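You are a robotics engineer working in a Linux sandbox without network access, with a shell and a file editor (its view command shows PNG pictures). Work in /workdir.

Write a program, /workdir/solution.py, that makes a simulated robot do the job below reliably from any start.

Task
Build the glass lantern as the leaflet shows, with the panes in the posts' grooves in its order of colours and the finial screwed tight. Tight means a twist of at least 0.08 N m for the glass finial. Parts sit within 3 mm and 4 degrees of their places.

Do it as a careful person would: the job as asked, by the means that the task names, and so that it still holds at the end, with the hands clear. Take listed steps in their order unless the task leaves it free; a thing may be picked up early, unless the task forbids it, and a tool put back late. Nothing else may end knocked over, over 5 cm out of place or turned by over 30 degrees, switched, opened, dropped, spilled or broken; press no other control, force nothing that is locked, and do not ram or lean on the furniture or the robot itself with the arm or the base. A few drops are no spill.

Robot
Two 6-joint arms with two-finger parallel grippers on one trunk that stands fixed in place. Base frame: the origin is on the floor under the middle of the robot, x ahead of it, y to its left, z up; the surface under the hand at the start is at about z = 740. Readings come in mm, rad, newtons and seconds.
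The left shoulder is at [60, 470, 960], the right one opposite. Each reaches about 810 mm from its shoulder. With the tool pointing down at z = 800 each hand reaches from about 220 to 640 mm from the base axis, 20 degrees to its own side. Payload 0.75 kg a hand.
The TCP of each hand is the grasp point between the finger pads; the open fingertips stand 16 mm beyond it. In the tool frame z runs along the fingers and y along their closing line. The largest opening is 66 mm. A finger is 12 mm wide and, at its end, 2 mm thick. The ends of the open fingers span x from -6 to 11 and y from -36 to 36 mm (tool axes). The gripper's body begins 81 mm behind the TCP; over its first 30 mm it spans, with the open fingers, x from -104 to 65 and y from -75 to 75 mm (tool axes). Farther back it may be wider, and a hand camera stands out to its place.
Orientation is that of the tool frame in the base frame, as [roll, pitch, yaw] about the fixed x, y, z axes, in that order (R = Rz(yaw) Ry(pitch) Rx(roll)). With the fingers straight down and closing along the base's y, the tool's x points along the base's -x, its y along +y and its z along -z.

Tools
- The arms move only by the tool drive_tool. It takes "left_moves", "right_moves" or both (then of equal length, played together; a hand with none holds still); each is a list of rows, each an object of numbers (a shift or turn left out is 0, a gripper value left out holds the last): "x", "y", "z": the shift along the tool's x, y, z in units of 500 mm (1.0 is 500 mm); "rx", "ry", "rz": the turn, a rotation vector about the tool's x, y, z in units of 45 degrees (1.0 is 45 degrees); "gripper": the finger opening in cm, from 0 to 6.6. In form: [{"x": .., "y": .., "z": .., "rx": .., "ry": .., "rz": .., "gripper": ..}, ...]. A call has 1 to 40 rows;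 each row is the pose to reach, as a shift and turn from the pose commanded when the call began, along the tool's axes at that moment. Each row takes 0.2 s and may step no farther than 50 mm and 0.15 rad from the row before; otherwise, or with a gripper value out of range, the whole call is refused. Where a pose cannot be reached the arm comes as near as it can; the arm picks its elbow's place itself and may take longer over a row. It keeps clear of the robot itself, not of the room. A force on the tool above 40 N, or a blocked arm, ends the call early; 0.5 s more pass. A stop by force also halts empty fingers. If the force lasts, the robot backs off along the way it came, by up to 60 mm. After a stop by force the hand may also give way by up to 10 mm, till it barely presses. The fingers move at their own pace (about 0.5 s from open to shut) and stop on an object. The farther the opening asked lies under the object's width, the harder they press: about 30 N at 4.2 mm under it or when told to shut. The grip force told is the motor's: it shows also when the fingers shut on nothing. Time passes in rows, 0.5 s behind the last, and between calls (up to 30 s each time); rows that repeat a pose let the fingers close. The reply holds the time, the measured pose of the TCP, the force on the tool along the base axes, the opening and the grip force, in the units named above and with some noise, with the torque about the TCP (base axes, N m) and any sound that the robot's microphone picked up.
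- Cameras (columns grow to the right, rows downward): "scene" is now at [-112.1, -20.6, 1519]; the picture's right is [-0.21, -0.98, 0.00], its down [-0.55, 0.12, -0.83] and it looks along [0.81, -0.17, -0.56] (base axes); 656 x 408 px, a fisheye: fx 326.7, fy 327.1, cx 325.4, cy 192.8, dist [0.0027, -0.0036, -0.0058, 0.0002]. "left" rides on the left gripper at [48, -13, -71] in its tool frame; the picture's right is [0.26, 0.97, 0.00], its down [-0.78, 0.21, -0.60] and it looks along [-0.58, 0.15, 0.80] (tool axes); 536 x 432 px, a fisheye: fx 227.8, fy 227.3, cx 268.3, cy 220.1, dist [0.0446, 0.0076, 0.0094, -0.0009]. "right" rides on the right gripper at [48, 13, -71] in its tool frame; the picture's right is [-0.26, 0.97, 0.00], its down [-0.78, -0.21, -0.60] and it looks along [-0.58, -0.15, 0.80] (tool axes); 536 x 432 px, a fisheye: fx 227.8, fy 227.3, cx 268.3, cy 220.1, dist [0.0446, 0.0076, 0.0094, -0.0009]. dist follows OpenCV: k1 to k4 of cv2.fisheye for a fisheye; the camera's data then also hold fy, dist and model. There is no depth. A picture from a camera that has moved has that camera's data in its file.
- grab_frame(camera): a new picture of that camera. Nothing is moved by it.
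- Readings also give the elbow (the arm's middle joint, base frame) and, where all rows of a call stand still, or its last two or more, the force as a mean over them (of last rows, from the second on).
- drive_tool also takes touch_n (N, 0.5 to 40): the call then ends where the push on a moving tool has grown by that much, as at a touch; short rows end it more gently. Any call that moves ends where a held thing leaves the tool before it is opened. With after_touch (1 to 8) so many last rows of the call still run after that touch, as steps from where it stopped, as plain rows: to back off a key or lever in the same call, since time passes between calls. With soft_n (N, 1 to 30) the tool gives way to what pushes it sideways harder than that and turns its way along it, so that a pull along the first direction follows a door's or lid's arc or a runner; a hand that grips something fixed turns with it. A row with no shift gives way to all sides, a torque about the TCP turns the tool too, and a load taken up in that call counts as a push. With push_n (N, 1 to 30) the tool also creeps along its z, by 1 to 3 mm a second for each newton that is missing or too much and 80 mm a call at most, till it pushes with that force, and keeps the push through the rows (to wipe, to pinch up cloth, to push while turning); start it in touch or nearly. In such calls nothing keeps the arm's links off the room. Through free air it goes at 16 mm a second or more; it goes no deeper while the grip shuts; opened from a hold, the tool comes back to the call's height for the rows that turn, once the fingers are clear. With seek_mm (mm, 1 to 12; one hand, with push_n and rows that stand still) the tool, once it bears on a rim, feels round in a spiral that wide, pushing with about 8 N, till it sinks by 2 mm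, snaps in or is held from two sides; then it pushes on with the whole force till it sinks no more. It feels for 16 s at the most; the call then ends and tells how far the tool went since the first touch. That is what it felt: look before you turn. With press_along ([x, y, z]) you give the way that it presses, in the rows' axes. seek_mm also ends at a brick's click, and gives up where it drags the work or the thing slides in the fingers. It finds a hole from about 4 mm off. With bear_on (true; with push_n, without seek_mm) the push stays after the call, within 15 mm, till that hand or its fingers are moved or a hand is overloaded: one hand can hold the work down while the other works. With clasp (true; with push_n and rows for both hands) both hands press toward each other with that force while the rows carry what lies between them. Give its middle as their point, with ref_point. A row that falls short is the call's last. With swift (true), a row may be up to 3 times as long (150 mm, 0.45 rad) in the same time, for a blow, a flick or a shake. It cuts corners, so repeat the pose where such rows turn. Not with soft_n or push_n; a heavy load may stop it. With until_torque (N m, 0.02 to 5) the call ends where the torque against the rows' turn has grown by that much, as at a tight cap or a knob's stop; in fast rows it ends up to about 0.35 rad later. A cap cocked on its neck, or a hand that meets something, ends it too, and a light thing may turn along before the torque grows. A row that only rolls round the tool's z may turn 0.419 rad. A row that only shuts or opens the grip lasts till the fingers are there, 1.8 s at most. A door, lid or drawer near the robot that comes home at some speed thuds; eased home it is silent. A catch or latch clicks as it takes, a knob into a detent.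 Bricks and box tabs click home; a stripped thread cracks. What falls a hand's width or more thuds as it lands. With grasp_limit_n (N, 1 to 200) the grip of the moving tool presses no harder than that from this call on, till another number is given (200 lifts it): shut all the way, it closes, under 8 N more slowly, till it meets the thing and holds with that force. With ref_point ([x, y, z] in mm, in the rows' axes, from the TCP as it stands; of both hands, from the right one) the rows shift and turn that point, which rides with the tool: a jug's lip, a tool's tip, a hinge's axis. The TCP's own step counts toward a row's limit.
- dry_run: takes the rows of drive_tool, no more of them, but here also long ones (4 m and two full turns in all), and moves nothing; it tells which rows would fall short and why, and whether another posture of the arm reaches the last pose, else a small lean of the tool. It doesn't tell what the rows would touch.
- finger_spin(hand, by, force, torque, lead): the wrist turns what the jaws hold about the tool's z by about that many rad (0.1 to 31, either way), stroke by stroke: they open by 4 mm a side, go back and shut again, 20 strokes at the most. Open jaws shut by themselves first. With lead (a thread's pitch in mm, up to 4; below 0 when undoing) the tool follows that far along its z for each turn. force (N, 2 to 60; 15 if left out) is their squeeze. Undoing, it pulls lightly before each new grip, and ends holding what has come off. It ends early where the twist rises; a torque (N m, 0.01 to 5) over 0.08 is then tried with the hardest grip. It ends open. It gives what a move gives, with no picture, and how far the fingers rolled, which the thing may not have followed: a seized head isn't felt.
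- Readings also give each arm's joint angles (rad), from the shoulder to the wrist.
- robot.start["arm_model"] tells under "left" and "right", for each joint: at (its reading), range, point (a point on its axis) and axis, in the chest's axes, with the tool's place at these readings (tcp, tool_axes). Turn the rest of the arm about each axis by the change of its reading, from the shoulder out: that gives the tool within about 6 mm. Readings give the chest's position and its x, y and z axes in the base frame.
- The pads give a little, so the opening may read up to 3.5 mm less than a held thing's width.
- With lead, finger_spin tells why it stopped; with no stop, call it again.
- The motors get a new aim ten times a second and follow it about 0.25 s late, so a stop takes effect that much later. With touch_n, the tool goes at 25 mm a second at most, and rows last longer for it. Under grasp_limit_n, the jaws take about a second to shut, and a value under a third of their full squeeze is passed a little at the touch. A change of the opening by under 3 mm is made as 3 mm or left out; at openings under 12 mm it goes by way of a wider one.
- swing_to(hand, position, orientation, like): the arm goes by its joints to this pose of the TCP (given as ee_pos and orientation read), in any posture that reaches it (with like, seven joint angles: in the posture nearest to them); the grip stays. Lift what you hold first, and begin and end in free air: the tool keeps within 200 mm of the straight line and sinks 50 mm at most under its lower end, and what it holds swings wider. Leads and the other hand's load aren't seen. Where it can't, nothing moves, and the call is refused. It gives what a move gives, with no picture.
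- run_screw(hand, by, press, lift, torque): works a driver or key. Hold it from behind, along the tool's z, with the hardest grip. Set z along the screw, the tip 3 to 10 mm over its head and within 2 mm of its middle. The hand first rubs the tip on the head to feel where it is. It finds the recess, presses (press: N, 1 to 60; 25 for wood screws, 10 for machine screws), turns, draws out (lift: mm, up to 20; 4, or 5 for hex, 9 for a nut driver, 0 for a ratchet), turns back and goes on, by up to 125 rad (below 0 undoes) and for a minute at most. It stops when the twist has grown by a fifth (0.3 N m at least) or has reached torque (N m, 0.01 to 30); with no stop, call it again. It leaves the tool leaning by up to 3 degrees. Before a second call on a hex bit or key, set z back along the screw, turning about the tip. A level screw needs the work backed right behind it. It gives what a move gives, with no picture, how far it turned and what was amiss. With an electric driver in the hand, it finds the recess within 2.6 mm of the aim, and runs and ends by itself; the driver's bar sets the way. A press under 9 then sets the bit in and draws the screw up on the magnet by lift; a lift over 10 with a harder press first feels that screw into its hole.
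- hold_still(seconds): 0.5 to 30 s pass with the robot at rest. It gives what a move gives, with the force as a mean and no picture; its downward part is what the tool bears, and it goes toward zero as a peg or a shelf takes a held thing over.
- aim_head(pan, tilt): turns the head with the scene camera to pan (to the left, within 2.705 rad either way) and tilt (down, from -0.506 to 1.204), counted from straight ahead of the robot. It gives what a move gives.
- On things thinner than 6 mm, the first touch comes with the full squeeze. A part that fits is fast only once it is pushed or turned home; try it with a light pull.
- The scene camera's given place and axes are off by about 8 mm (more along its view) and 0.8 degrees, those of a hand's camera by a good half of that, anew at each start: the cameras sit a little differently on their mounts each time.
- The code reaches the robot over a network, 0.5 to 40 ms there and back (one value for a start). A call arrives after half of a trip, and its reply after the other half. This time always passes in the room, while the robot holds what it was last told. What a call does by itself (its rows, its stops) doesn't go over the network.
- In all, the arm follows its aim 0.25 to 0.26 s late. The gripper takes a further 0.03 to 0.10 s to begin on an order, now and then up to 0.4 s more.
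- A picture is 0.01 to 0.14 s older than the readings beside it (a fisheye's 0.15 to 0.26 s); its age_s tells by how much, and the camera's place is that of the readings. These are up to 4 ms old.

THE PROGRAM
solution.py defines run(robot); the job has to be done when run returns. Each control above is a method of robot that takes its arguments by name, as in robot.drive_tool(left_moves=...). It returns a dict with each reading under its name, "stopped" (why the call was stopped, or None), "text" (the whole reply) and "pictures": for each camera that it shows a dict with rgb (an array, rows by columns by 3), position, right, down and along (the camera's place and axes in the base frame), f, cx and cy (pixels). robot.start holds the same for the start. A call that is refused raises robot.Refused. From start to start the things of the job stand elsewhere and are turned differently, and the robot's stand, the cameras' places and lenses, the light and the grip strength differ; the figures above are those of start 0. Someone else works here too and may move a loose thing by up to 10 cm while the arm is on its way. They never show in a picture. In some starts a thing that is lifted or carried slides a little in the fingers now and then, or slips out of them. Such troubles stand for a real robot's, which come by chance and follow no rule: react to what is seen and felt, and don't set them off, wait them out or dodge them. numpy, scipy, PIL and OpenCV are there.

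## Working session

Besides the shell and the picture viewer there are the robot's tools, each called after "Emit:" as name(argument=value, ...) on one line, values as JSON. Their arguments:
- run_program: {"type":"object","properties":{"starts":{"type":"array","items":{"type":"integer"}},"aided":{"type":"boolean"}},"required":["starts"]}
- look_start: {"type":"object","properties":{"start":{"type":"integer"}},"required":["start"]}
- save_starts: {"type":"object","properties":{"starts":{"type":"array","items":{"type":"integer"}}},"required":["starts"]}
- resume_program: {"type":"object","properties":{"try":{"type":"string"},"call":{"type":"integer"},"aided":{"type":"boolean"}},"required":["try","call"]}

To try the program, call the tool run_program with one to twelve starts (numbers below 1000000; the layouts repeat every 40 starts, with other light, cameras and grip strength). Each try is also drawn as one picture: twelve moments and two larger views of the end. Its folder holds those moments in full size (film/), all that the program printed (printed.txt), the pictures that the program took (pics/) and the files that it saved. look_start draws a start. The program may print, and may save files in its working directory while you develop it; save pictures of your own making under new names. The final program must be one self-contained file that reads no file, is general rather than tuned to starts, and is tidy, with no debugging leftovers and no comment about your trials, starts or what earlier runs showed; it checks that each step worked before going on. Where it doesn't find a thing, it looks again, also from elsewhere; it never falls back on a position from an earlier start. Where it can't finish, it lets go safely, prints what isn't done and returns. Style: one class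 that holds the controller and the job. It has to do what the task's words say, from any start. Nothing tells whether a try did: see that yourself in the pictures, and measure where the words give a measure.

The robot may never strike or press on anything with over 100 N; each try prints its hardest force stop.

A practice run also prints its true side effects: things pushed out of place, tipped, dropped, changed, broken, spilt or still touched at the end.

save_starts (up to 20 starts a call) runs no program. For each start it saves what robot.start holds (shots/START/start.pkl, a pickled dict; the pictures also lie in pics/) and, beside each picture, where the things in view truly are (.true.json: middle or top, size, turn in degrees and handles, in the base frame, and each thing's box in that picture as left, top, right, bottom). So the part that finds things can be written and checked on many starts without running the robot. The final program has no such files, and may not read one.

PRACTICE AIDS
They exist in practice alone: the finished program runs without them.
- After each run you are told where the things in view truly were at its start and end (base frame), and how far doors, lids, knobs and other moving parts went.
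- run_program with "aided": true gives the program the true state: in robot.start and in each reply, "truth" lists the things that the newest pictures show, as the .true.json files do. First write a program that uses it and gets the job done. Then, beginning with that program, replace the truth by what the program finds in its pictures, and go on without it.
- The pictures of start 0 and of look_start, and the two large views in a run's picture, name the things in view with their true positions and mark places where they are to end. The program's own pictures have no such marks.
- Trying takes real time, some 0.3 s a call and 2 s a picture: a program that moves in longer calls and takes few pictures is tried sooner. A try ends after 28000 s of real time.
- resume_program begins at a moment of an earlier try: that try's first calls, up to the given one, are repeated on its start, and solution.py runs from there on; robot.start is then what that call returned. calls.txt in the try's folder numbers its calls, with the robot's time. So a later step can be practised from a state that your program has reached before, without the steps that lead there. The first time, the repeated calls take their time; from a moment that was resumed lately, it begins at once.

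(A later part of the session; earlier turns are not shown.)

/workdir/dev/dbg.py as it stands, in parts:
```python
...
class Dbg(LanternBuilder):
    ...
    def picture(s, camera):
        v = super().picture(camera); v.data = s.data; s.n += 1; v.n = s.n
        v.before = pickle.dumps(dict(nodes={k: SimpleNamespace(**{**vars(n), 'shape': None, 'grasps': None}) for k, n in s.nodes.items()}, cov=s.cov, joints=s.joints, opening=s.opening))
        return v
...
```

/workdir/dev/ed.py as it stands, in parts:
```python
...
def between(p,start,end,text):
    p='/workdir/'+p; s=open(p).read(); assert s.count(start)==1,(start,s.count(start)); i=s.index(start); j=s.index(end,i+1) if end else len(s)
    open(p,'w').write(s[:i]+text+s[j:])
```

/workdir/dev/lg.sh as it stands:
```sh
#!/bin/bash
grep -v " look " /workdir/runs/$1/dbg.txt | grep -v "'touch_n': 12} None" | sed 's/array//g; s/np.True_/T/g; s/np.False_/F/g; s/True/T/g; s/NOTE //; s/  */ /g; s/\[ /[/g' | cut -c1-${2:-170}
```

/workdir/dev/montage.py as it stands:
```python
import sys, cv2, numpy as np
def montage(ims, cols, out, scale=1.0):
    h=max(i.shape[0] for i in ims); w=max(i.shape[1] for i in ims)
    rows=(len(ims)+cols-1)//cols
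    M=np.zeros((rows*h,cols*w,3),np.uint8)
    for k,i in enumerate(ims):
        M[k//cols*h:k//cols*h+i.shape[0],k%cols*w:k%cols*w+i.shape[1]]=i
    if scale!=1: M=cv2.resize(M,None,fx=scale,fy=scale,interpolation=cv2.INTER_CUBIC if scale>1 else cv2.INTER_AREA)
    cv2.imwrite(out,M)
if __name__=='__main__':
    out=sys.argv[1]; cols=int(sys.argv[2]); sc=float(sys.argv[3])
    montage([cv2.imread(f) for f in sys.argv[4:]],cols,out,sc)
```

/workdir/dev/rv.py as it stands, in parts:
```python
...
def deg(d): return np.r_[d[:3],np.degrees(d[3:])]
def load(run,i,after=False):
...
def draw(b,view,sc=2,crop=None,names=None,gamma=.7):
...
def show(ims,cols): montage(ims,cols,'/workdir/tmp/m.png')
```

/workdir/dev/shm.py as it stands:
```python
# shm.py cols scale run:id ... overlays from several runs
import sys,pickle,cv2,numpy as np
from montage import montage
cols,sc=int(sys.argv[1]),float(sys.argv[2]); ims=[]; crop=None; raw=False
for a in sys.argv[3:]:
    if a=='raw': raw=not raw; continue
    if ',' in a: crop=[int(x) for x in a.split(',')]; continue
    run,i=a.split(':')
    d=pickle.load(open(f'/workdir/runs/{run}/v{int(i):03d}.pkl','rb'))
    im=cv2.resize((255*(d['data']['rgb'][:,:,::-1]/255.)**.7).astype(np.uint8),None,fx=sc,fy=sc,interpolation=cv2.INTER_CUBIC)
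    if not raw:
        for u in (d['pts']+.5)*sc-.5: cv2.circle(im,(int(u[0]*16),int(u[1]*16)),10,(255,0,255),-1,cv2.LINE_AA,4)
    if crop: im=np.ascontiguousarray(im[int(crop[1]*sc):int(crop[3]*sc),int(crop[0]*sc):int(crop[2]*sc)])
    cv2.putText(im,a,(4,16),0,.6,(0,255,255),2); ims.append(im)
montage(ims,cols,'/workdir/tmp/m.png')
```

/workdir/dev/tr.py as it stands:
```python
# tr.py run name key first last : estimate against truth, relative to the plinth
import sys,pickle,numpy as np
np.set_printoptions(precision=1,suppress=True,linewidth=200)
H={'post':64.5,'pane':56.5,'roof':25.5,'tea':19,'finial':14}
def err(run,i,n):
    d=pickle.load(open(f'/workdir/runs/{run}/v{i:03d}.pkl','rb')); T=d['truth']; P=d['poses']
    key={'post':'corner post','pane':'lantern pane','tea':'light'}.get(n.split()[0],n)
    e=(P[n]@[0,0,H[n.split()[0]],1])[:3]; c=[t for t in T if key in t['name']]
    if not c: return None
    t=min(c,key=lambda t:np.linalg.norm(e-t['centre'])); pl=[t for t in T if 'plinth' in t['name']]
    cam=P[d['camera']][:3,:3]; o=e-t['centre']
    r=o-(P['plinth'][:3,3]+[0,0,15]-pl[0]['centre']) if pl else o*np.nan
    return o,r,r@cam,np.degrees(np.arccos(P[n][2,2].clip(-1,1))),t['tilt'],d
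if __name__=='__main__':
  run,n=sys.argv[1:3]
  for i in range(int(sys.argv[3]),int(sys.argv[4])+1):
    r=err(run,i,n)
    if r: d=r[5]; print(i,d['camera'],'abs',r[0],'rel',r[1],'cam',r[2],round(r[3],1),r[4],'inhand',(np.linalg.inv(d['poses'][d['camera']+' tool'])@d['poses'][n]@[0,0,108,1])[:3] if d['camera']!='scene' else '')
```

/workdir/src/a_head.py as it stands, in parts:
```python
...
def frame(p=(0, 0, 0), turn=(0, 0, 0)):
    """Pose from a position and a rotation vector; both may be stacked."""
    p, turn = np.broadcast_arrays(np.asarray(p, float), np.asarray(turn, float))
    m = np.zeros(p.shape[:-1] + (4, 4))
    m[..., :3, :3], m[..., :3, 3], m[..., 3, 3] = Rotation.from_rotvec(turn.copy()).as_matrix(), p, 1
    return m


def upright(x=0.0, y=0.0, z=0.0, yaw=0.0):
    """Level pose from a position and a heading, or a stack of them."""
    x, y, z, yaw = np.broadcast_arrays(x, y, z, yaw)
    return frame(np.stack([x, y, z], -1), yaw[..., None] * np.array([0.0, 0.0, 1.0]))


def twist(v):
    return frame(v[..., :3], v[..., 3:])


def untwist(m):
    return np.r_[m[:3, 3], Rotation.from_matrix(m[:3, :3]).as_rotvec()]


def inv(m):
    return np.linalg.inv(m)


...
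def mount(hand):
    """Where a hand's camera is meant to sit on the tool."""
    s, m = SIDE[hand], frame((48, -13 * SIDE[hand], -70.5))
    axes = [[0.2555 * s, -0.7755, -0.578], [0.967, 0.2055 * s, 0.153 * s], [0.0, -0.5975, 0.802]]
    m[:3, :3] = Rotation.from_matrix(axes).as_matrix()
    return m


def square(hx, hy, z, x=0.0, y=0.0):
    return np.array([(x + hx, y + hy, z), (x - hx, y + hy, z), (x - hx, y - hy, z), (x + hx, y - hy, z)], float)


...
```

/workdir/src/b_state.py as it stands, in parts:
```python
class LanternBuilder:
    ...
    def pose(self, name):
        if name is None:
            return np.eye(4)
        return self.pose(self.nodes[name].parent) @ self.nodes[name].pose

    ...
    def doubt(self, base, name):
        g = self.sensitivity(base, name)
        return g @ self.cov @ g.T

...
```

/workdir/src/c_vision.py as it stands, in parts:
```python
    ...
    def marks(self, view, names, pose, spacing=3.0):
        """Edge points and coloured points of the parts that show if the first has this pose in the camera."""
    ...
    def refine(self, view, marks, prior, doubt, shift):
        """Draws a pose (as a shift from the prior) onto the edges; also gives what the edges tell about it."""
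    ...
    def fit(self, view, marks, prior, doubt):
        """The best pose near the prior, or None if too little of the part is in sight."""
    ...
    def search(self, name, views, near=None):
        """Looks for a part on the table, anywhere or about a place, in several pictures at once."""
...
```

```bash
cd /workdir/dev; cat > q1.py <<'E'
from rv import *
run,n=sys.argv[1],sys.argv[2]; ims=[]
for i in map(int,sys.argv[3:]):
    b,cam=load(run,i,True); v=b.picture(cam); pr=b.between(cam,n)
    print(i,'sig',np.sqrt(np.diag(b.doubt(cam,n)))*[1,1,1,57,57,57],'mount',deg(untwist(inv(mount(cam))@b.nodes[cam].pose)),np.sqrt(np.diag(b.doubt(cam+' tool',cam)))[:3])
    D=np.diag(np.square([3,3,3,.03,.03,.03])); m=b.marks(v,[n],pr)
    f=b.fit(v,m,pr,D); P=pr@twist(f.shift); f2=b.fit(v,b.marks(v,[n],P),P,D); P=P@twist(f2.shift)
    print('   q',round(f.quality,2),round(f2.quality,2),'shift cam',(P@[0,0,64.5,1]-pr@[0,0,64.5,1])[:3],deg(untwist(inv(pr)@P)),'sig',np.sqrt(np.diag(np.linalg.inv(f2.told+1e-6*np.eye(6))))*[1,1,1,57,57,57])
    ims.append(draw(b,v,3,[220,20,330,290],[n],.5))
    b.nodes[n].pose=b.nodes[n].pose@inv(pr)@P; ims.append(draw(b,v,3,[220,20,330,290],[n],.5)); ims.append(draw(b,v,3,[220,20,330,290],[],.5))
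show(ims[:3],3)
E
python q1.py 026_start209 "post 3" 49 46 47 53
```

```text
49 sig [0.28 0.14 0.15 0.09 0.2  0.18] mount [-3.34 -1.32  8.04  0.67  0.65  0.11] [0.4  0.39 0.35]
   q 0.88 0.88 shift cam [-0.02  0.05 -0.13] [-0.01  0.01  0.1  -0.01  0.11 -0.02] sig [0.37 0.06 0.12 0.04 0.26 0.21]
46 sig [1.93 1.92 1.69 1.34 1.35 1.55] mount [-3.43 -1.24  7.99  0.69  0.65  0.1 ] [0.4  0.4  0.35]
   q 0.86 0.87 shift cam [-0.04  0.22 -0.1 ] [-0.24 -0.02  0.24 -0.02  0.22  0.1 ] sig [0.33 0.06 0.13 0.04 0.25 0.21]
47 sig [0.82 0.71 0.72 0.48 0.57 0.54] mount [-3.4  -1.24  8.04  0.69  0.65  0.1 ] [0.4  0.4  0.35]
   q 0.88 0.88 shift cam [-0.    0.01 -0.16] [-0.22 -0.04  0.07 -0.05  0.32  0.03] sig [0.35 0.06 0.1  0.04 0.24 0.21]
53 sig [0.35 0.16 0.19 0.1  0.27 0.26] mount [-3.26 -1.35  8.03  0.66  0.64  0.1 ] [0.39 0.37 0.35]
   q 0.78 0.78 shift cam [ 0.05  0.04 -0.09] [ 0.57 -0.03  0.06  0.01 -0.44  0.02] sig [0.34 0.07 0.11 0.05 0.26 0.27]
```

View /workdir/tmp/m.png

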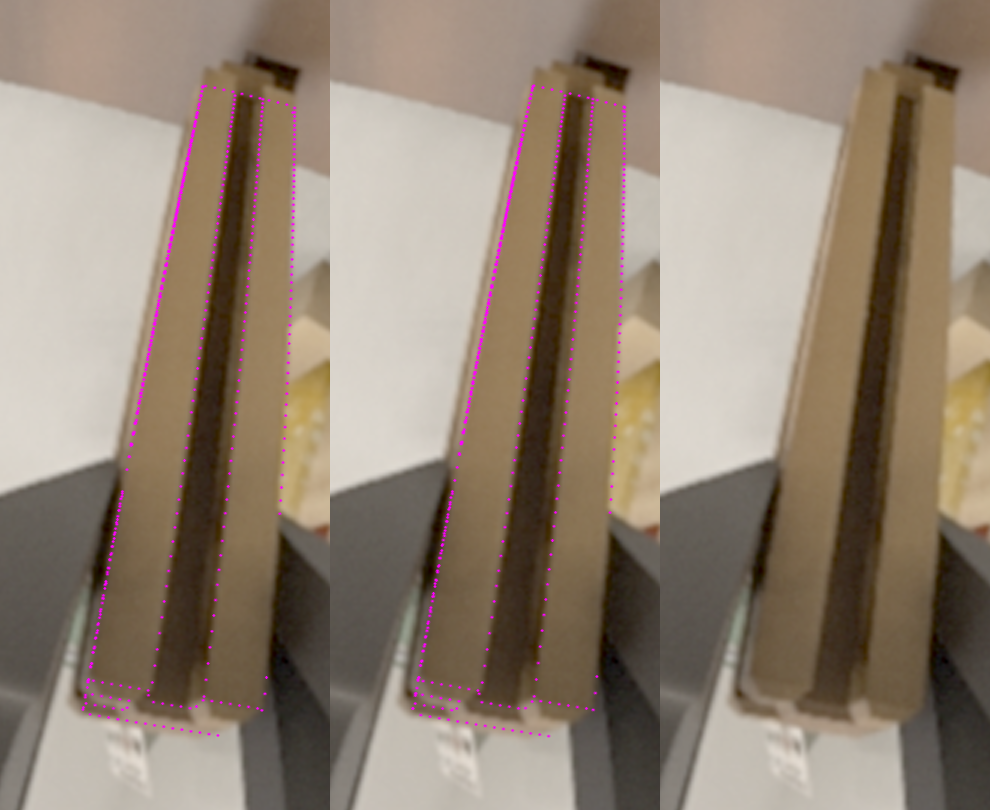

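```bash
cd /workdir/dev; cat > q2.py <<'E'
from rv import *
run,n=sys.argv[1],sys.argv[2]; ims=[]
for i in map(int,sys.argv[3:]):
    b,cam=load(run,i,True); v=b.picture(cam); pr=b.between(cam,n); c=(pr@[0,0,80,1])[:3]; best=None
    D=np.diag(np.square([2,2,2,.02,.02,.02]))
    for dz in (-6,-4.5,-3,-1.5,0,1.5,3):
      for ry in (-.02,0,.02):
        P=frame(c/np.linalg.norm(c)*dz)@pr@upright(z=80)@frame(turn=(0,0,ry))@upright(z=-80)
        for k in range(2):
            s,told,q=b.refine(v,b.marks(v,[n],P),P,D,np.zeros(6)); P=P@twist(s)
        if ry==0: print(i,dz,round(q,2),(P@[0,0,64.5,1]-pr@[0,0,64.5,1])[:3],deg(untwist(inv(pr)@P)))
        if best is None or q>best[0]: best=q,P
    ims.append(draw(b,v,3,[220,20,330,290],[n],.5)); P=best[1]; print('best',best[0],(P@[0,0,64.5,1]-pr@[0,0,64.5,1])[:3])
    b.nodes[n].pose=b.nodes[n].pose@inv(pr)@P; ims.append(draw(b,v,3,[220,20,330,290],[n],.5))
show(ims,4)
E
python q2.py 026_start209 "post 3" 49 53
```

```text
49 -6 0.84 [-0.45  2.85 -1.3 ] [ 0.56  0.05  3.16  0.02 -0.33  0.02]
49 -4.5 0.85 [-0.31  1.92 -1.02] [ 0.78  0.06  2.18  0.03 -0.46  0.02]
49 -3 0.86 [-0.22  1.33 -0.74] [ 0.47  0.04  1.52  0.01 -0.23  0.  ]
49 -1.5 0.87 [-0.13  0.77 -0.42] [ 0.29  0.03  0.88  0.01 -0.15  0.  ]
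49 0 0.89 [-0.02  0.04 -0.19] [ 0.13  0.02  0.11 -0.    0.02  0.01]
49 1.5 0.89 [-0.02  0.08 -0.13] [-0.11 -0.01  0.12 -0.02  0.18 -0.02]
49 3 0.87 [ 0.16 -1.1   0.24] [ 0.26  0.03 -1.12  0.01 -0.08  0.01]
best 0.8887380007090135 [-0.02  0.07 -0.12]
53 -6 0.71 [-0.49  2.54 -3.11] [-0.04 -0.31  3.58 -0.59  1.73  0.31]
53 -4.5 0.74 [-0.48  2.65 -1.22] [-1.35 -0.23  2.96 -0.36  1.31 -1.33]
53 -3 0.74 [-0.29  1.15 -0.8 ] [-0.79 -0.15  1.4  -0.3   0.96 -1.26]
53 -1.5 0.77 [-0.09 -0.07 -0.3 ] [ 0.3   0.01  0.05 -0.11 -0.01 -1.  ]
53 0 0.76 [-0.09 -0.1  -0.34] [ 0.41  0.02  0.04 -0.1  -0.06 -0.96]
53 1.5 0.77 [-0.06 -0.1  -0.28] [ 0.38  0.01  0.02 -0.08 -0.08 -0.79]
53 3 0.77 [ 0.06 -1.25  0.25] [-0.45 -0.1  -1.25 -0.2   0.59 -1.  ]
best 0.7740182864557973 [ 0.03 -1.21  0.15]
```

View /workdir/tmp/m.png

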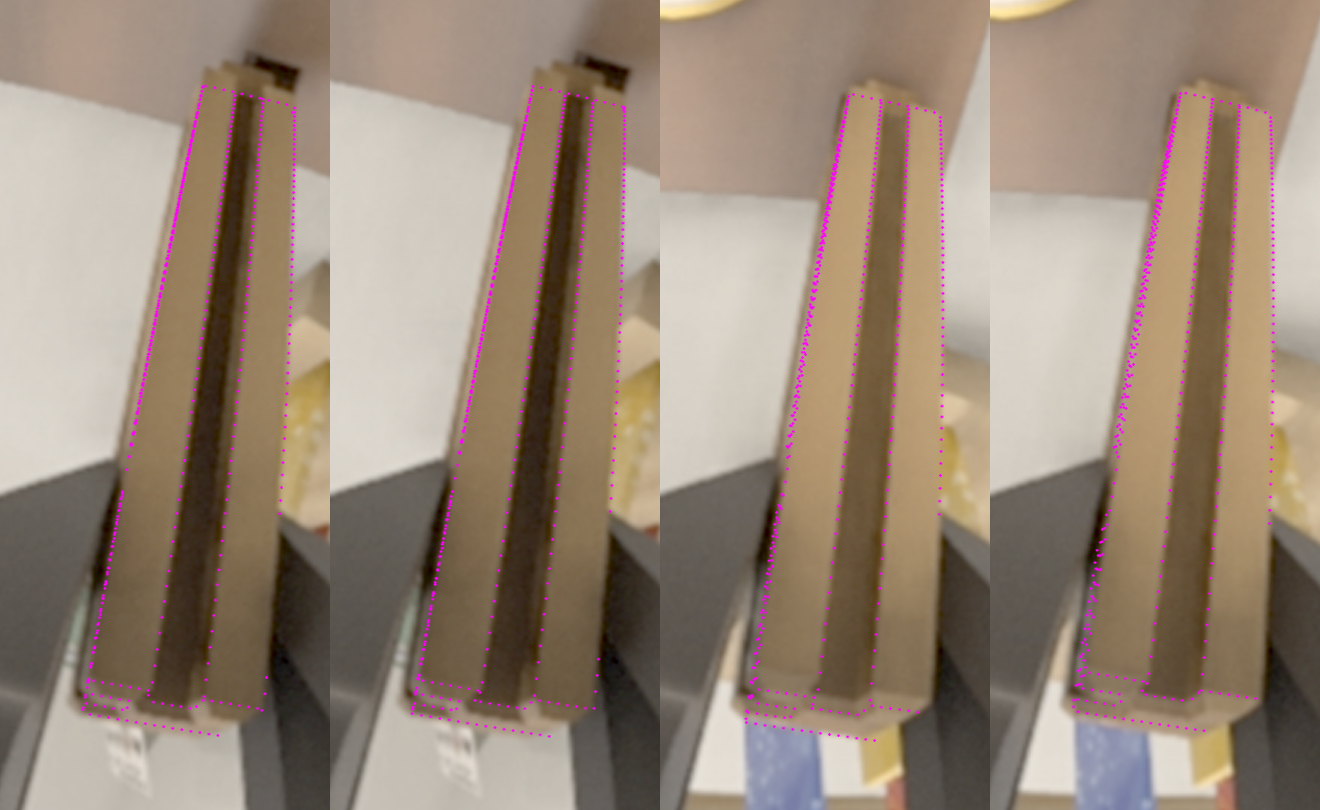

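```bash
cd /workdir/dev; cat > q3.py <<'E'
from tr import *
import re,glob
from scipy.spatial.transform import Rotation as R
for run in sys.argv[2:]:
    L=open(f'/workdir/runs/{run}/dbg.txt').read().split('\n'); last=None; seen=set()
    for l in L:
        m=re.search(r'look (\d+) (left|right)',l)
        if m: last=int(m.group(1))
        if 'PLAN' in l: cur=re.search(r'PLAN (\w+ ?\w*) (insert|glaze|set_down|start_thread|drag|tighten) (\w+) \S+ (\S+)',l); first=True
        if ('NOTE dock' in l or 'go (28, 0, -8' in l) and first and sys.argv[1] in cur.group(1):
            first=False; n=cur.group(1); r=err(run,last,n)
            if not r: continue
            d=r[5]; P=d['poses']; M=np.linalg.inv(P[d['camera']+' tool'])@P[n]
            k=np.abs(M[1,:3]).argmax(); a=M[:3,k]*np.sign(M[1,k]); pad=np.linalg.inv(M)@[2.5,0,8,1]
            key={'post':'corner post','pane':'lantern pane','tea':'light'}.get(n.split()[0],n)
            t=min([t for t in d['truth'] if key in t['name']],key=lambda t:np.linalg.norm(P[n][:3,3]+[0,0,60]-t['centre']))
            yaw=(np.degrees(np.arctan2(P[n][1,0],P[n][0,0]))-t['yaw']+45)%90-45
            print(run[-8:],n,cur.group(4),'y %.1f'%(-pad[k]*np.sign(M[1,k])),'rz %.1f rx %.1f'%(np.degrees(-a[0]),np.degrees(a[2])),'err rel',r[1],'cam',r[2],'yaw %.1f tilt %.1f'%(yaw,r[3]-r[4]),'mount',P[d['camera']+' tool'][:3,:3].T@(P[d['camera']][:3,3]-P[d['camera']+' tool'][:3,3]))
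E
python q3.py po 026_start200 026_start204 026_start209 026_start213;  python q3.py pane 026_start200 026_start204 026_start213
```

```text
start200 post 3 0.3 y 0.2 rz 1.1 rx 0.8 err rel [-0.   0.6  0.2] cam [ 0.3 -0.  -0.5] yaw -0.7 tilt -0.1 mount [ 48.6 -13.4 -77. ]
start200 post 0 0.15 y 0.5 rz 0.6 rx -0.1 err rel [ 0.7 -0.6 -0.5] cam [0.3 0.5 0.9] yaw 0.1 tilt 0.5 mount [ 48.6 -13.4 -77.1]
start200 post 1 0.15 y 0.4 rz 0.3 rx 0.2 err rel [ 0.1 -0.2 -0.6] cam [ 0.1 -0.3  0.5] yaw 0.1 tilt 0.2 mount [ 48.7 -13.5 -77.1]
start200 post 2 0.15 y 0.3 rz 0.7 rx 0.3 err rel [ 0.4 -0.2 -0.8] cam [ 0.6 -0.5  0.5] yaw -0.0 tilt -0.3 mount [ 48.9 -13.5 -77.2]
start204 post 1 0.3 y -0.1 rz -0.1 rx -0.5 err rel [ 1.  -0.6 -0.5] cam [0.4 0.2 1.2] yaw -0.4 tilt -0.2 mount [ 38.8  -9.9 -58.2]
start204 post 0 0.3 y -0.2 rz 0.8 rx -0.8 err rel [ 0.3 -0.8 -0.2] cam [-0.4  0.2  0.7] yaw -1.0 tilt -0.1 mount [ 38.8  -9.8 -58.2]
start204 post 2 0.15 y -0.2 rz -0.4 rx -0.1 err rel [-0.4  0.6  0.2] cam [-0.6  0.1 -0.3] yaw -0.1 tilt -0.4 mount [ 38.8  -9.8 -58.3]
start204 post 3 0.15 y -0.1 rz 0.3 rx -0.4 err rel [-0.2 -0.1 -1.4] cam [-0.  -0.9  1.1] yaw -0.1 tilt 0.0 mount [ 38.7  -9.7 -58.3]
start209 post 3 0.6 y 1.6 rz -4.5 rx -3.5 err rel [ 1.3 -3.  -0.1] cam [0.5 0.7 3.2] yaw 7.3 tilt 1.0 mount [ 43.5 -15.3 -63.3]
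start209 post 3 0.6 y 2.1 rz -5.8 rx -2.8 err rel [ 2.5 -2.8  1.1] cam [1.3 2.5 2.7] yaw 7.1 tilt 1.0 mount [ 43.7 -15.1 -63.2]
start209 post 3 0.6 y 2.2 rz -5.0 rx -3.1 err rel [ 1.7 -2.9 -0.5] cam [1.  0.6 3.2] yaw 7.3 tilt 0.1 mount [ 43.8 -14.9 -63.2]
start209 post 3 0.6 y 2.4 rz -5.8 rx -2.9 err rel [ 1.2 -3.4 -1.6] cam [ 0.7 -0.2  3.9] yaw 7.3 tilt 0.6 mount [ 43.9 -14.8 -63.1]
start209 post 3 0.6 y 1.9 rz -4.2 rx -3.4 err rel [ 1.5 -2.1  1.9] cam [0.3 2.4 2.1] yaw 4.9 tilt -0.3 mount [ 44.  -14.8 -63.1]
start213 post 0 0.3 y -0.2 rz 1.1 rx 0.3 err rel [ 0.4  0.7 -0.6] cam [ 0.7 -0.8 -0.2] yaw -0.6 tilt -0.4 mount [ 46.   -8.1 -66.1]
start213 post 3 0.6 y 0.1 rz -0.0 rx 0.8 err rel [ 0.8  0.6 -0.9] cam [ 0.2 -0.3  1.2] yaw 0.1 tilt -0.2 mount [ 45.9  -7.9 -66. ]
start213 post 2 0.45 y -0.0 rz 1.1 rx 0.2 err rel [-0.2 -0.6 -0.3] cam [-0.3 -0.2  0.6] yaw -1.8 tilt -0.0 mount [ 46.   -7.8 -66.2]
start213 post 1 0.15 y 0.1 rz 0.5 rx 0.5 err rel [-0.2  0.7 -0.3] cam [ 0.1 -0.7 -0.2] yaw -0.5 tilt -0.6 mount [ 46.1  -7.8 -66.3]
start200 pane 1 0.6 y -0.1 rz 0.3 rx -0.0 err rel [ 1.  -0.5 -0.8] cam [-0.7 -0.5  1. ] yaw -0.3 tilt -0.1 mount [ 55.1  14.6 -78. ]
start200 pane 2 0.6 y 0.0 rz 0.3 rx 0.1 err rel [ 0.1 -0.6 -0.4] cam [-0.  -0.5 -0.5] yaw -0.5 tilt -0.5 mount [ 55.2  14.7 -78.2]
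start200 pane 2 0.3 y 0.5 rz -0.1 rx 0.0 err rel [ 0.3  0.3 -0.9] cam [ 0.5 -0.8  0.3] yaw -0.4 tilt -0.5 mount [ 48.9 -13.4 -77.1]
start200 pane 0 0.3 y 0.2 rz 0.1 rx 0.2 err rel [ 0.7  0.7 -0.5] cam [ 0.6 -0.2  0.9] yaw 0.1 tilt 0.0 mount [ 55.5  14.4 -78.3]
start200 pane 3 0.3 y 0.1 rz 0.1 rx 0.1 err rel [-0.2 -0.4  0.2] cam [ 0.3 -0.  -0.5] yaw -0.1 tilt -0.0 mount [ 55.5  14.4 -78.2]
start204 pane 3 0.15 y -0.3 rz 0.3 rx 0.0 err rel [ 1.1 -1.4  0.6] cam [0.7 1.7 0.4] yaw 0.2 tilt 0.4 mount [ 55.  15. -79.]
start204 pane 0 0.3 y -0.5 rz 0.4 rx -0.1 err rel [ 1.2 -1.   4.5] cam [-0.7  4.6 -1.2] yaw -0.1 tilt -1.6 mount [ 55.2  15.3 -79.1]
start204 pane 2 0.45 y -0.1 rz 0.2 rx -0.0 err rel [ 0.9 -0.5 -0.7] cam [-0.8 -0.7 -0.5] yaw -0.3 tilt 0.1 mount [ 55.3  15.4 -79.2]
start204 pane 1 0.15 y 0.1 rz 0.3 rx 0.4 err rel [ 0.7 -0.8  1.4] cam [-0.8  1.4 -0.5] yaw -0.7 tilt 0.2 mount [ 55.3  15.4 -79.3]
start213 pane 1 0.3 y -0.1 rz 0.3 rx 0.1 err rel [ 0.8  1.3 -0.7] cam [-0.9  0.1  1.5] yaw -0.3 tilt -0.5 mount [ 43.1  11.1 -66.5]
start213 pane 2 0.15 y 0.2 rz 0.2 rx 0.1 err rel [ 1.5  1.2 -0.2] cam [1.2 0.5 1.4] yaw 0.2 tilt 0.0 mount [ 43.1  11.4 -66.6]
start213 pane 0 0.15 y 0.1 rz 0.3 rx 0.2 err rel [0.4 0.4 0.9] cam [-0.3  1.  -0.2] yaw 0.0 tilt -0.2 mount [ 43.3  11.2 -66.7]
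start213 pane 3 0.6 y -0.0 rz 0.2 rx 0.1 err rel [ 1.2  0.4 -0.1] cam [ 0.4 -0.   1.2] yaw -0.0 tilt 0.1 mount [ 43.3  11.2 -66.8]
```

```bash
cd /workdir; grep -h "search tea\|search fin" runs/02[0-6]*/dbg.txt runs/019*/dbg.txt | sort -u | cut -c1-70 | head -30; cd dev; grep -E "look [0-9] " ../runs/026_start209/dbg.txt | cut -c1-200; python shm.py 3 0.9 026_start209:2 026_start209:3 026_start209:4 026_start209:5 026_start209:6 026_start209:13; python - <<'E'
import json,numpy as np
L=json.load(open('/workdir/dev/layouts.json'))
for key in ('finial','light','roof','plinth','leaflet'):
    c=np.array([t['centre'] for k in L for t in L[k] if key in t['name']]); print(key,c.min(0),c.max(0),np.sort(c[:,0])[-8:] if key!='leaflet' else np.sort(c[:,0]))
print([t for k in L for t in L[k] if 'leaflet' in t['name']][0])
E
```

```text
[43 61s] search tea light [ 638.1 -212.    -0.2] 0.5
[6 6s] search finial [718.  -35.1  -0.1] 0.47
[6 6s] search tea light [689.1 165.3  -0.1] 0.37
[6 8s] search finial [ 637.2 -101.4   -0.2] 0.53
[6 8s] search tea light [ 344.6 -278.2    0.1] 0.66
[6 9s] search finial [ 330.2 -265.7   -0.1] 0.66
[6 9s] search finial [ 332.7 -265.2    0.1] 0.63
[6 9s] search finial [ 375.2 -198.7   -0. ] 0.66
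[6 9s] search finial [302.2  57.7  -0.2] 0.63
[6 9s] search finial [348.2 -42.8  -0. ] 0.54
[6 9s] search tea light [ 298.9 -167.6   -0. ] 0.39
[6 9s] search tea light [ 339.6 -102.5    0.1] 0.64
[6 9s] search tea light [ 407.3 -246.1   -0.1] 0.7
[6 9s] search tea light [ 408.  -247.1   -0.1] 0.65
[6 9s] search tea light [290.9 -46.6   0.1] 0.67
[5 6s] look 2 left plinth 128 q0.89 c0.12 s1, roof 150 q0.69 c0.20 s0, pane stand 241 q0.73 c0.37 s0, post stand 296 q0.83 c0.25 s3, left tool 200 q0.94 c0.50 s12, plinth 280 q0.78 c0.86 s1, plinth 12
[6 6s] look 3 right right tool 200 q0.93 c0.50 s7, plinth 315 q0.67 c0.80 s9, plinth 111 q0.79 c0.90 s1, roof 52 q0.72 c0.95 s2, pane stand 316 q0.71 c0.81 s4, post stand 112 q0.61 c0.59 s1
[8 13s] look 4 right plinth 132 q0.68 c0.76 s6, pane stand 334 q0.71 c0.77 s8, tea light 33 q0.32 c0.52 s4 NO, finial 13 q0.53 c0.50 s0
[11 21s] look 5 left plinth 209 q0.73 c0.78 s7, plinth 161 q0.86 c0.39 s0, pane stand 138 q0.85 c0.70 s4, post stand 304 q0.80 c0.94 s10, tea light 47 q0.32 c0.39 s3 NO
[13 25s] look 6 left post stand 377 q0.79 c0.92 s8, tea light 33 q0.67 c0.36 s8
[15 31s] look 7 left plinth 447 q0.84 c0.68 s2, pane stand 280 q0.64 c0.72 s1
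[17 33s] look 8 left plinth 322 q0.90 c0.74 s2, pane stand 271 q0.64 c0.76 s2
[19 35s] look 9 left plinth 289 q0.85 c0.74 s2, pane stand 244 q0.62 c0.80 s1
finial [ 269. -276.  754.] [706. 173. 754.] [582. 583. 584. 618. 620. 637. 671. 706.]
light [ 285. -291.  759.] [667. 181. 759.] [557. 596. 616. 624. 634. 637. 647. 667.]
roof [306.  48. 765.] [638. 447. 765.] [424. 430. 430. 441. 453. 613. 638. 638.]
plinth [ 322. -254.  755.] [602. 235. 755.] [487. 487. 498. 514. 535. 573. 573. 602.]
leaflet [ 701. -125.  873.] [814. 229. 873.] [701. 704. 713. 739. 752. 759. 779. 813. 814.]
{'name': 'lantern leaflet', 'centre': [701.0, -125.0, 873.0], 'size': [420.0, 193.0, 265.0], 'yaw': -88.0, 'tilt': 0, 'foot_top_z': [740.0, 1005.0], 'box': [206, 230, 457, 405]}
```

View /workdir/tmp/m.png

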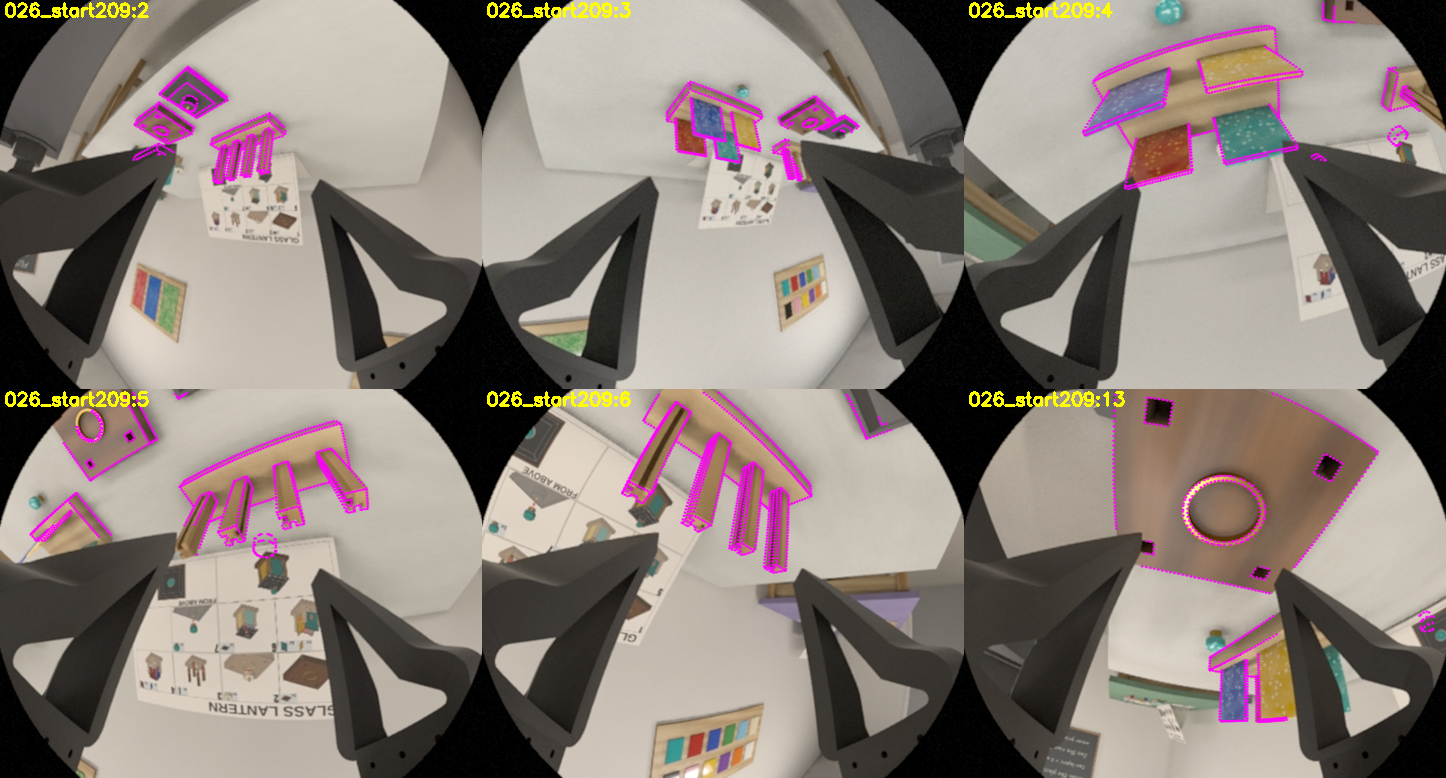

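```bash
cd /workdir; grep -l "left the tool" runs/*/dbg.txt; for f in $(grep -l "left the tool" runs/*/dbg.txt); do echo $f; grep -v " look " $f | grep -B7 -m1 "left the tool" | cut -c1-260; done; ls runs | tr '\n' ' '
```

```text
runs/014_start47/dbg.txt
runs/019_start45/dbg.txt
runs/014_start47/dbg.txt
[6 9s] search tea light [478.3   5.8  -0. ] 0.54
[6 9s] search finial [ 287.2 -198.5   -0. ] 0.54
[8 15s] votes [[0, 16, 3, 1], [1, 0, 0, 17], [1, 0, 13, 1], [18, 0, 1, 3]]
[13 27s] votes [[95, 78, 56, 72], [48, 11, 61, 97], [31, 47, 77, 65], [35, 75, 83, 35]]
[13 27s] left
[19 34s] NOTE pick roof [-0.7  0.1  1.  -0.3  0.2 -0.1] F [ 0.4 -1.6  1.2]
[20 35s] NOTE width 31.0 33.1 F [-0.3 -0.3  7.9]
[21 35s] REPLY drive_tool {} stopped in row 9 (left hand): the held thing left the tool; the commanded pose is now the measured one | left joints allow a turn about the tool's z of: [4.712, -1.222] stopped in row 9 (left hand): the held thing left the tool; th
runs/019_start45/dbg.txt
[149 281s] NOTE jump post 2 [-1.   0.6 -0.8 -0.2  0.4  0.2] 0.94 1.07 F [-1.   3.1  0.3]
[151 282s] NOTE dock post 2 [-1.6 -1.  -0.4 -0.2  0.1  0.1] F [-1.3  2.5  0. ]
[153 293s] NOTE swept [-1.   0.  11.3 -9.5  9.8  0.3] F [2.5 0.5 1.1]
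[154 293s] NOTE seen [-1.  -0.6 11.9 -9.9  9.8  0.4] F [2.5 0.5 1.1]
[155 300s] NOTE home [-0.1 -1.9  0.  -0.1  0.1  0.1] F [-0.6  0.7  5.7]
[155 300s] TRIAL post 2 0.8 1.5 True
[161 305s] NOTE dock post 2 [-0.9 -1.  -2.2 -0.2 -0.3  0.4] F [ 0.8 -1.5  0.2]
[162 305s] REPLY drive_tool {} stopped in row 13 (left hand): the held thing left the tool; the commanded pose is now the measured one | left joints allow a turn about the tool's z of: [2.269, -3.665] stopped in row 13 (left hand): the held thing left the tool
003_start3 004_start3 005_start3 005_start43 007_start45 007_start49 007_start56 007_start58 007_start59 007_start60 007_start67 007_start71 007_start77 007_start79 007_start81 007_start82 008_start3 009_start3 009_start49 010_start3 010_start49 011_start3 011_start49 012_start3 012_start49 013_start45 013_start47 013_start67 013_start70 014_start47 015_start47 015_start87 016_start45 016_start47 016_start53 016_start61 017_start45 017_start53 018_start45 018_start47 018_start53 018_start61 019_start45 019_start53 019_start61 020_start45 021_start53 022_start53 023_start53 024_start53 026_start200 026_start204 026_start209 026_start213 
```

```bash
cd /workdir; for r in 013_start45 013_start47 013_start67 013_start70 015_start47 015_start87 016_start45 016_start47 016_start53 016_start61 017_start45 018_start45 018_start47 019_start45 020_start45; do echo "$r: $(grep -E 'NOTE (pick|width)|Setback|Error' runs/$r/dbg.txt | grep -v width | sed -E 's/.*pick ([a-z]+ ?[a-z0-9]*) .*/\1/' | cut -c1-60 | tr '\n' ',') $(tail -1 runs/$r/calls.txt)"; done; grep -v " look " runs/014_start47/dbg.txt | tail -5 | cut -c1-600;  grep -v " look " runs/020_start45/dbg.txt | tail -12 | cut -c1-300; grep -v " look " runs/019_start45/dbg.txt | sed -n '/TRIAL post 2/,$p' | cut -c1-120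 | head; grep -E "TRIAL" runs/019_start45/dbg.txt | wc -l
```

```text
013_start45:     raise Setback(f"the {name} is not seen where it should b,<run_path>.Setback: the plinth is not seen where it should b, 17 35.6 s grab_frame
013_start47: plinth,tea light,    raise Setback(f"the {name} does not go in"),<run_path>.Setback: the tea light does not go in, 97 115.5 s grab_frame
013_start67: finial,plinth,    raise Setback(f"the {name} is not seen where it should b,<run_path>.Setback: the tea light is not seen where it shoul, 57 92.2 s grab_frame
013_start70: plinth,tea light,post 1,    raise Setback(f"the {name} does not go in"),<run_path>.Setback: the post 1 does not go in, 109 146.4 s grab_frame
015_start47: roof,finial, 66 124.3 s drive_tool
015_start87: roof,finial, 68 125.4 s drive_tool
016_start45: plinth,tea light,post 2,    raise Setback("gave up"),<run_path>.Setback: gave up, 127 202.3 s grab_frame
016_start47: plinth,tea light,    raise Setback("gave up"),<run_path>.Setback: gave up, 106 159.6 s grab_frame
016_start53: plinth,tea light,post 3,    raise Setback("gave up"),<run_path>.Setback: gave up, 173 275.3 s grab_frame
016_start61: tea light,plinth,tea light,post 2,    raise Setback("gave up"),<run_path>.Setback: gave up, 169 235.8 s grab_frame
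017_start45:  74 133.8 s drive_tool
018_start45: plinth,tea light,_pickle.PicklingError: Can't pickle <class '<run_path>.Dbg'>, 89 149.0 s grab_frame
018_start47: plinth,tea light,_pickle.PicklingError: Can't pickle <class '<run_path>.Dbg'>, 79 133.7 s grab_frame
019_start45: plinth,tea light,post 1,post 0,post 2,    raise Setback("gave up"),<run_path>.Setback: gave up, 192 352.9 s grab_frame
020_start45:  165 316.9 s drive_tool
    ~~~~~~~~~^^^^^^^^^^^^
  File "solution.py", line 1025, in find
    raise Setback(f"the {name} is not seen where it should be")
<run_path>.Setback: the roof is not seen where it should be

[155 300s] TRIAL post 2 0.8 1.5 True
[161 305s] NOTE dock post 2 [-0.9 -1.  -2.2 -0.2 -0.3  0.4] F [ 0.8 -1.5  0.2]
[162 305s] REPLY drive_tool {} stopped in row 13 (left hand): the held thing left the tool; the commanded pose is now th
[162 308s] NOTE SETBACK stopped in row 13 (left hand): the held thing left the tool; the commanded pose is now the measu
[170 321s] NOTE SETBACK the post 2 is not seen where it should be F [-2.7  0.   0. ]
[178 333s] NOTE SETBACK the post 2 is not seen where it should be F [-2.7  0.8 -0.9]
[186 345s] NOTE SETBACK the post 2 is not seen where it should be F [-2.1  0.9 -0.8]
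[192 352s] Traceback (most recent call last):
  File "solution.py", line 1314, in run
    try: job(b)
5grep: runs/020_start45/dbg.txt: No such file or directory
grep: runs/020_start45/dbg.txt: No such file or directory
```

```bash
cd /workdir; for r in 200 204 213; do dev/lg.sh 026_start$r 150 | grep -E "PLAN pane|side|go \(38.5, 0, (20|65|108)|go \(44" | python -c "
import sys,re
for l in sys.stdin:
    if 'PLAN' in l: print('\n$r',re.search('pane \d',l).group(0),end=' ')
    elif 'side' in l: print('| ',end='')
    else:
        m=re.search(r'go \(\S+ \S+ (\d+), \S+\) \[(.*?)\] \[(.*?)\]',l); a,b=map(float,m.group(3).split()); p=list(map(float,m.group(2).split()))
        print(f'{m.group(1)}:{abs(a-b):.1f}({p[0]:.0f},{p[1]:.0f})',end=' ')
" 2>/dev/null; done; echo; dev/lg.sh 026_start204 150 | awk '/PLAN pane 0/{p=1} /PLAN pane 2/{p=0} p' | head -24
```

```text
200 pane 1 | 8:92.8(6,1) 20:86.4(-2,1) 65:86.4(-1,0) 108:87.3(-1,0) 
200 pane 2 | 8:89.6(-3,1) 20:86.3(1,-1) 65:87.2(2,0) | 8:89.5(4,-0) 20:87.8(-0,-0) 65:87.0(0,-2) 108:92.4(-0,-1) | 8:90.8(-4,2) 20:87.1(1,0) 65:87.3(2,-0) 108:89.2(0,-0) | 8:88.9(3,-1) 20:88.7(0,-1) 65:91.0(-1,-2) 108:88.8(0,0) 
200 pane 2 | 8:92.1(6,1) 20:88.8(-3,0) 65:88.4(-1,-0) 108:90.5(-1,-0) 
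200 pane 0 | 8:92.7(-6,-0) 20:86.7(2,-0) 65:86.4(0,-0) 108:85.6(0,0) 
200 pane 3 | 8:90.0(-6,0) 20:88.7(1,1) 65:87.6(1,-0) 108:87.0(-0,-1) 
204 pane 3 | 8:86.3(7,-0) 20:87.4(-1,-0) 65:87.8(-1,-0) 108:87.1(-0,1) 
204 pane 0 | 8:89.9(5,0) 20:85.8(-2,-0) 65:85.7(-0,-0) 108:86.6(-5,-2) | 8:86.4(-6,-1) 20:86.7(1,-0) 65:87.2(-1,-0) 108:86.7(0,0) 
204 pane 2 | 8:90.4(5,-2) 20:86.5(-1,-0) 65:86.4(-1,0) 108:87.2(-2,1) 
204 pane 1 | 8:92.3(7,1) 20:86.0(-0,2) 65:86.3(-2,0) 108:86.0(-1,-1) 
213 pane 1 | 8:90.9(-7,2) 20:85.8(0,-0) 65:85.5(0,-2) 108:86.3(0,0) 
213 pane 2 | 8:87.4(-7,-0) 20:88.2(2,2) 65:88.3(3,1) 108:88.3(-0,-0) 
213 pane 0 | 8:90.0(-6,2) 20:88.2(3,-0) 65:88.1(1,-1) 108:88.1(1,-1) 
213 pane 3 | 8:85.4(-6,-2) 20:86.0(1,2) 65:88.6(1,1) 108:91.9(-1,0) | 8:90.6(4,-0) 20:86.1(0,0) 65:88.9(2,-0) 108:90.4(-0,1) | 8:85.0(-6,-1) 20:87.7(2,2) 65:89.4(1,0) 108:90.2(0,0) 
[201 345s] PLAN pane 0 glaze right 0.54 0.3 [0. 43. 24.] F [0.2 1.2 -1.8]
[207 354s] pick pane 0 [0.3 0.9 -0.6 0.3 -0.1 0. ] F [0.2 1. 0.6]
[208 356s] width 3.1 33.1 F [-0.2 -0.8 2.5]
[212 363s] side 1 F [0.9 3.6 0.4]
[214 365s] go (28, 0, -8, 0.2) [-14.2 3.2 131.2 -0.2 11.5 -0.8] [-42.7 43.4] [T, T, T] F [0.9 3.3 -1.6]
[216 367s] jump pane 0 [1.3 -0.4 4.1 -0.4 -0.9 -0.2] 0.85 0.9 F [0.2 -0.1 -0.4]
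[216 367s] go (28, 0, 8, 0.2) [-8.4 -1. 119.4 -0.5 10.5 -0.4] [-42.3 43.5] [T, T, T] F [0.2 -0.1 -0.4]
[218 372s] go (44, 0, 8, 0.17) [4.6 0.3 113. 0.3 10.1 -0.3] [-43. 46.9] [T, T, T] F [-1.3 -2.8 -1.6]
[220 377s] go (38.5, 0, 11, 0) [2. -1.1 104.2 0.2 -0.2 0.3] [-42.3 43.9] [T, T, T] F [-0.6 -3.1 -1.8]
[222 381s] go (38.5, 0, 20, 0) [-2.5 -0.5 94.4 0.1 0.1 -0. ] [-42.4 43.4] [T, T, T] F [-0.3 -2.8 -1.5]
[224 385s] go (38.5, 0, 65, 0) [-0.4 -0. 52.6 -0.1 0.2 0.1] [-42.1 43.6] [T, T, T] F [0.4 0.2 1. ]
[226 388s] jump pane 0 [-2.2 0.5 2.3 0.4 0.7 -0.5] 0.61 0.7 F [-1.2 -0.8 5.6]
[226 388s] go (38.5, 0, 108, 0) [-4.8 -1.8 10.9 0.1 1.6 -0.5] [-42.1 44.5] [T, None, T] F [-1.2 -0.8 5.6]
[227 392s] home [-6.3 -1.4 9.8 -0.5 1.3 -0.3] F [-2.2 -3.3 16.3]
[228 397s] side -1 F [-0.5 0.4 -2.3]
[230 398s] jump pane 0 [8.2 -0.5 -1.9 -0.4 -3.6 0.4] 0.75 0.85 F [-2.4 -3.2 -0.9]
[230 398s] go (28, 0, -8, 0.2) [16.7 -1.3 131.4 -0.3 -14.7 0.9] [-42.7 43.5] [T, T, T] F [-2.4 -3.2 -0.9]
[232 400s] go (28, 0, 8, 0.2) [7.9 -0.5 117.8 -0.2 -11.4 0.5] [-42.6 41.3] [T, T, T] F [1.4 3.3 1.9]
[234 406s] go (44, 0, 8, 0.17) [-5.8 -1.2 116.2 0.1 -9.5 -0.1] [-42.9 43.5] [T, T, T] F [1.3 2. 0. ]
[236 410s] go (38.5, 0, 11, 0) [0.4 1. 98.5 0.4 -0.2 -0.5] [-43.1 47.2] [T, T, T] F [1.7 3.7 -1.1]
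[238 414s] go (38.5, 0, 20, 0) [0.6 -0.1 96.1 -0.1 0.2 0.1] [-42.9 43.8] [T, T, T] F [-1.6 -2.4 -1.6]
[240 418s] jump pane 0 [-1. 0.8 -9.5 0.6 0.9 -0. ] 0.82 0.9 F [0.4 0.8 0. ]
[240 418s] go (38.5, 0, 65, 0) [-0.6 -0.5 40.8 0.3 1.3 0.2] [-43.1 44.1] [T, T, T] F [0.4 0.8 0. ]
[242 421s] go (38.5, 0, 108, 0) [0.4 0.1 8. 0.1 -0.1 0. ] [-42.8 43.9] [None, T, T] F [0.2 -0.7 -0.4]
```

```bash
cd /workdir/dev; grep -h "touch_n" ../runs/*/dbg.txt | grep -v "} None" | head -2 | cut -c1-300; grep -E "^\[(2(0[7-9]|1[0-9]|2[0-9]|3[0-9]|40)) " ../runs/026_start204/dbg.txt | grep look | sed -E 's/plinth.*(pane 0)/\1/' | cut -c1-60 | tr '\n' ';'; python tr.py 026_start204 "pane 0" 90 106 | cut -c1-120
```

```text
[207 354s] look 86 right pane stand 260 q0.81 c0.58 s1, post;[210 358s] look 87 right pane stand 180 q0.84 c0.72 s1, pane;[212 363s] look 88 right pane 0 162 q0.71 c0.40 s1;[214 365s] look 89 right pane 0 166 q0.76 c0.41 s0, post 2 1;[216 367s] look 90 right pane 0 170 q0.78 c0.44 s0, post 2 9;[218 372s] look 91 right pane 0 157 q0.76 c0.44 s1, post 2 1;[220 377s] look 92 right pane 0 153 q0.70 c0.41 s0, post 2 8;[222 381s] look 93 right pane 0 139 q0.73 c0.46 s0, post 2 9;[224 385s] look 94 right pane 0 89 q0.68 c0.54 s0, post 2 82;[226 388s] look 95 right pane 0 63 q0.48 c0.65 s0, post 3 22;[230 398s] look 96 right pane 0 174 q0.73 c0.40 s0, post 2 6;[232 400s] look 97 right pane 0 174 q0.78 c0.41 s0, post 2 7;[234 406s] look 98 right pane 0 169 q0.71 c0.41 s2, post 2 7;[236 410s] look 99 right pane 0 150 q0.72 c0.41 s0, post 2 1;[238 414s] look 100 right pane 0 147 q0.73 c0.41 s0, post 2 ;[240 418s] look 101 right pane 0 67 q0.91 c0.15 s0, post 2 6;90 right abs [-6.  -2.5  7.8] rel [ 0.1 -1.1  8. ] cam [-0.   7.3 -3.6] 10.4 13 inhand [-5.5 -0.9 -9.5]
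91 right abs [-5.7 -2.2  8.5] rel [ 0.4 -0.8  8.7] cam [ 0.1  8.  -3.5] 10.0 12 inhand [-5.4 -1.  -9.6]
92 right abs [-5.3 -1.8  7.5] rel [ 0.8 -0.4  7.7] cam [-0.1  6.7 -3.9] 0.3 2 inhand [-5.5 -1.  -9.5]
93 right abs [-5.3 -2.3  7.7] rel [ 0.7 -0.9  7.9] cam [-0.5  6.8 -4.2] 0.1 2 inhand [-5.5 -0.9 -9.7]
94 right abs [-5.  -1.9  7.9] rel [ 1.1 -0.6  8.1] cam [-0.2  7.2 -3.9] 0.2 2 inhand [-5.4 -0.9 -9.8]
95 right abs [-2.4  0.3 10.2] rel [ 3.6  1.6 10.4] cam [ 1.3 10.7 -2.6] 1.5 2 inhand [ -7.8  -0.7 -11.2]
96 right abs [-3.7 -1.   6.9] rel [2.4 0.3 7.1] cam [-0.2  6.6 -3.6] 14.8 13 inhand [-6.1 -0.9 -9.1]
97 right abs [-4.4 -0.9  7. ] rel [1.7 0.4 7.2] cam [ 0.2  6.4 -3.8] 11.5 9 inhand [-6.1 -0.8 -9.4]
98 right abs [-4.6 -1.2  7.7] rel [1.5 0.  7.9] cam [ 0.   6.8 -4.2] 9.6 8 inhand [-6.1 -0.8 -9.3]
99 right abs [-5.  -1.5  7.8] rel [ 1.  -0.3  8. ] cam [ 0.1  7.3 -3.6] 0.5 2 inhand [-6.  -0.7 -9.4]
100 right abs [-5.8 -2.1  8.4] rel [ 0.3 -0.9  8.6] cam [-0.2  7.3 -4.7] 0.1 2 inhand [-6.1 -0.8 -9.5]
101 right abs [-5.1 -1.4 -0.9] rel [ 0.9 -0.2 -0.7] cam [-0.5 -0.1  1. ] 1.2 2 inhand [-1.9 -0.4 -1.1]
102 right abs [-5.6 -1.9 -1.7] rel [ 0.5 -0.7 -1.5] cam [-0.9 -1.   1. ] 0.2 1 inhand [-1.9 -0.4 -1.1]
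103 right abs [-5.4 -1.4 -0.6] rel [ 0.7 -0.2 -0.3] cam [-0.4  0.1  0.7] 0.4 0 inhand [ 8.3  0.9 30.4]
104 right abs [-5.3  0.2  0.3] rel [0.8 1.4 0.5] cam [-0.5  1.2  1. ] 0.1 0 inhand [-168.6  100.8  153.2]
105 right abs [-5.3  0.3  0.3] rel [0.8 1.4 0.5] cam [-0.5  1.2  1. ] 0.1 0 inhand [-173.    96.4   94.3]
106 right abs [-5.3  0.3  0.3] rel [0.8 1.4 0.5] cam [-0.5  1.2  1. ] 0.1 0 inhand [-185.    98.4   69.3]
```

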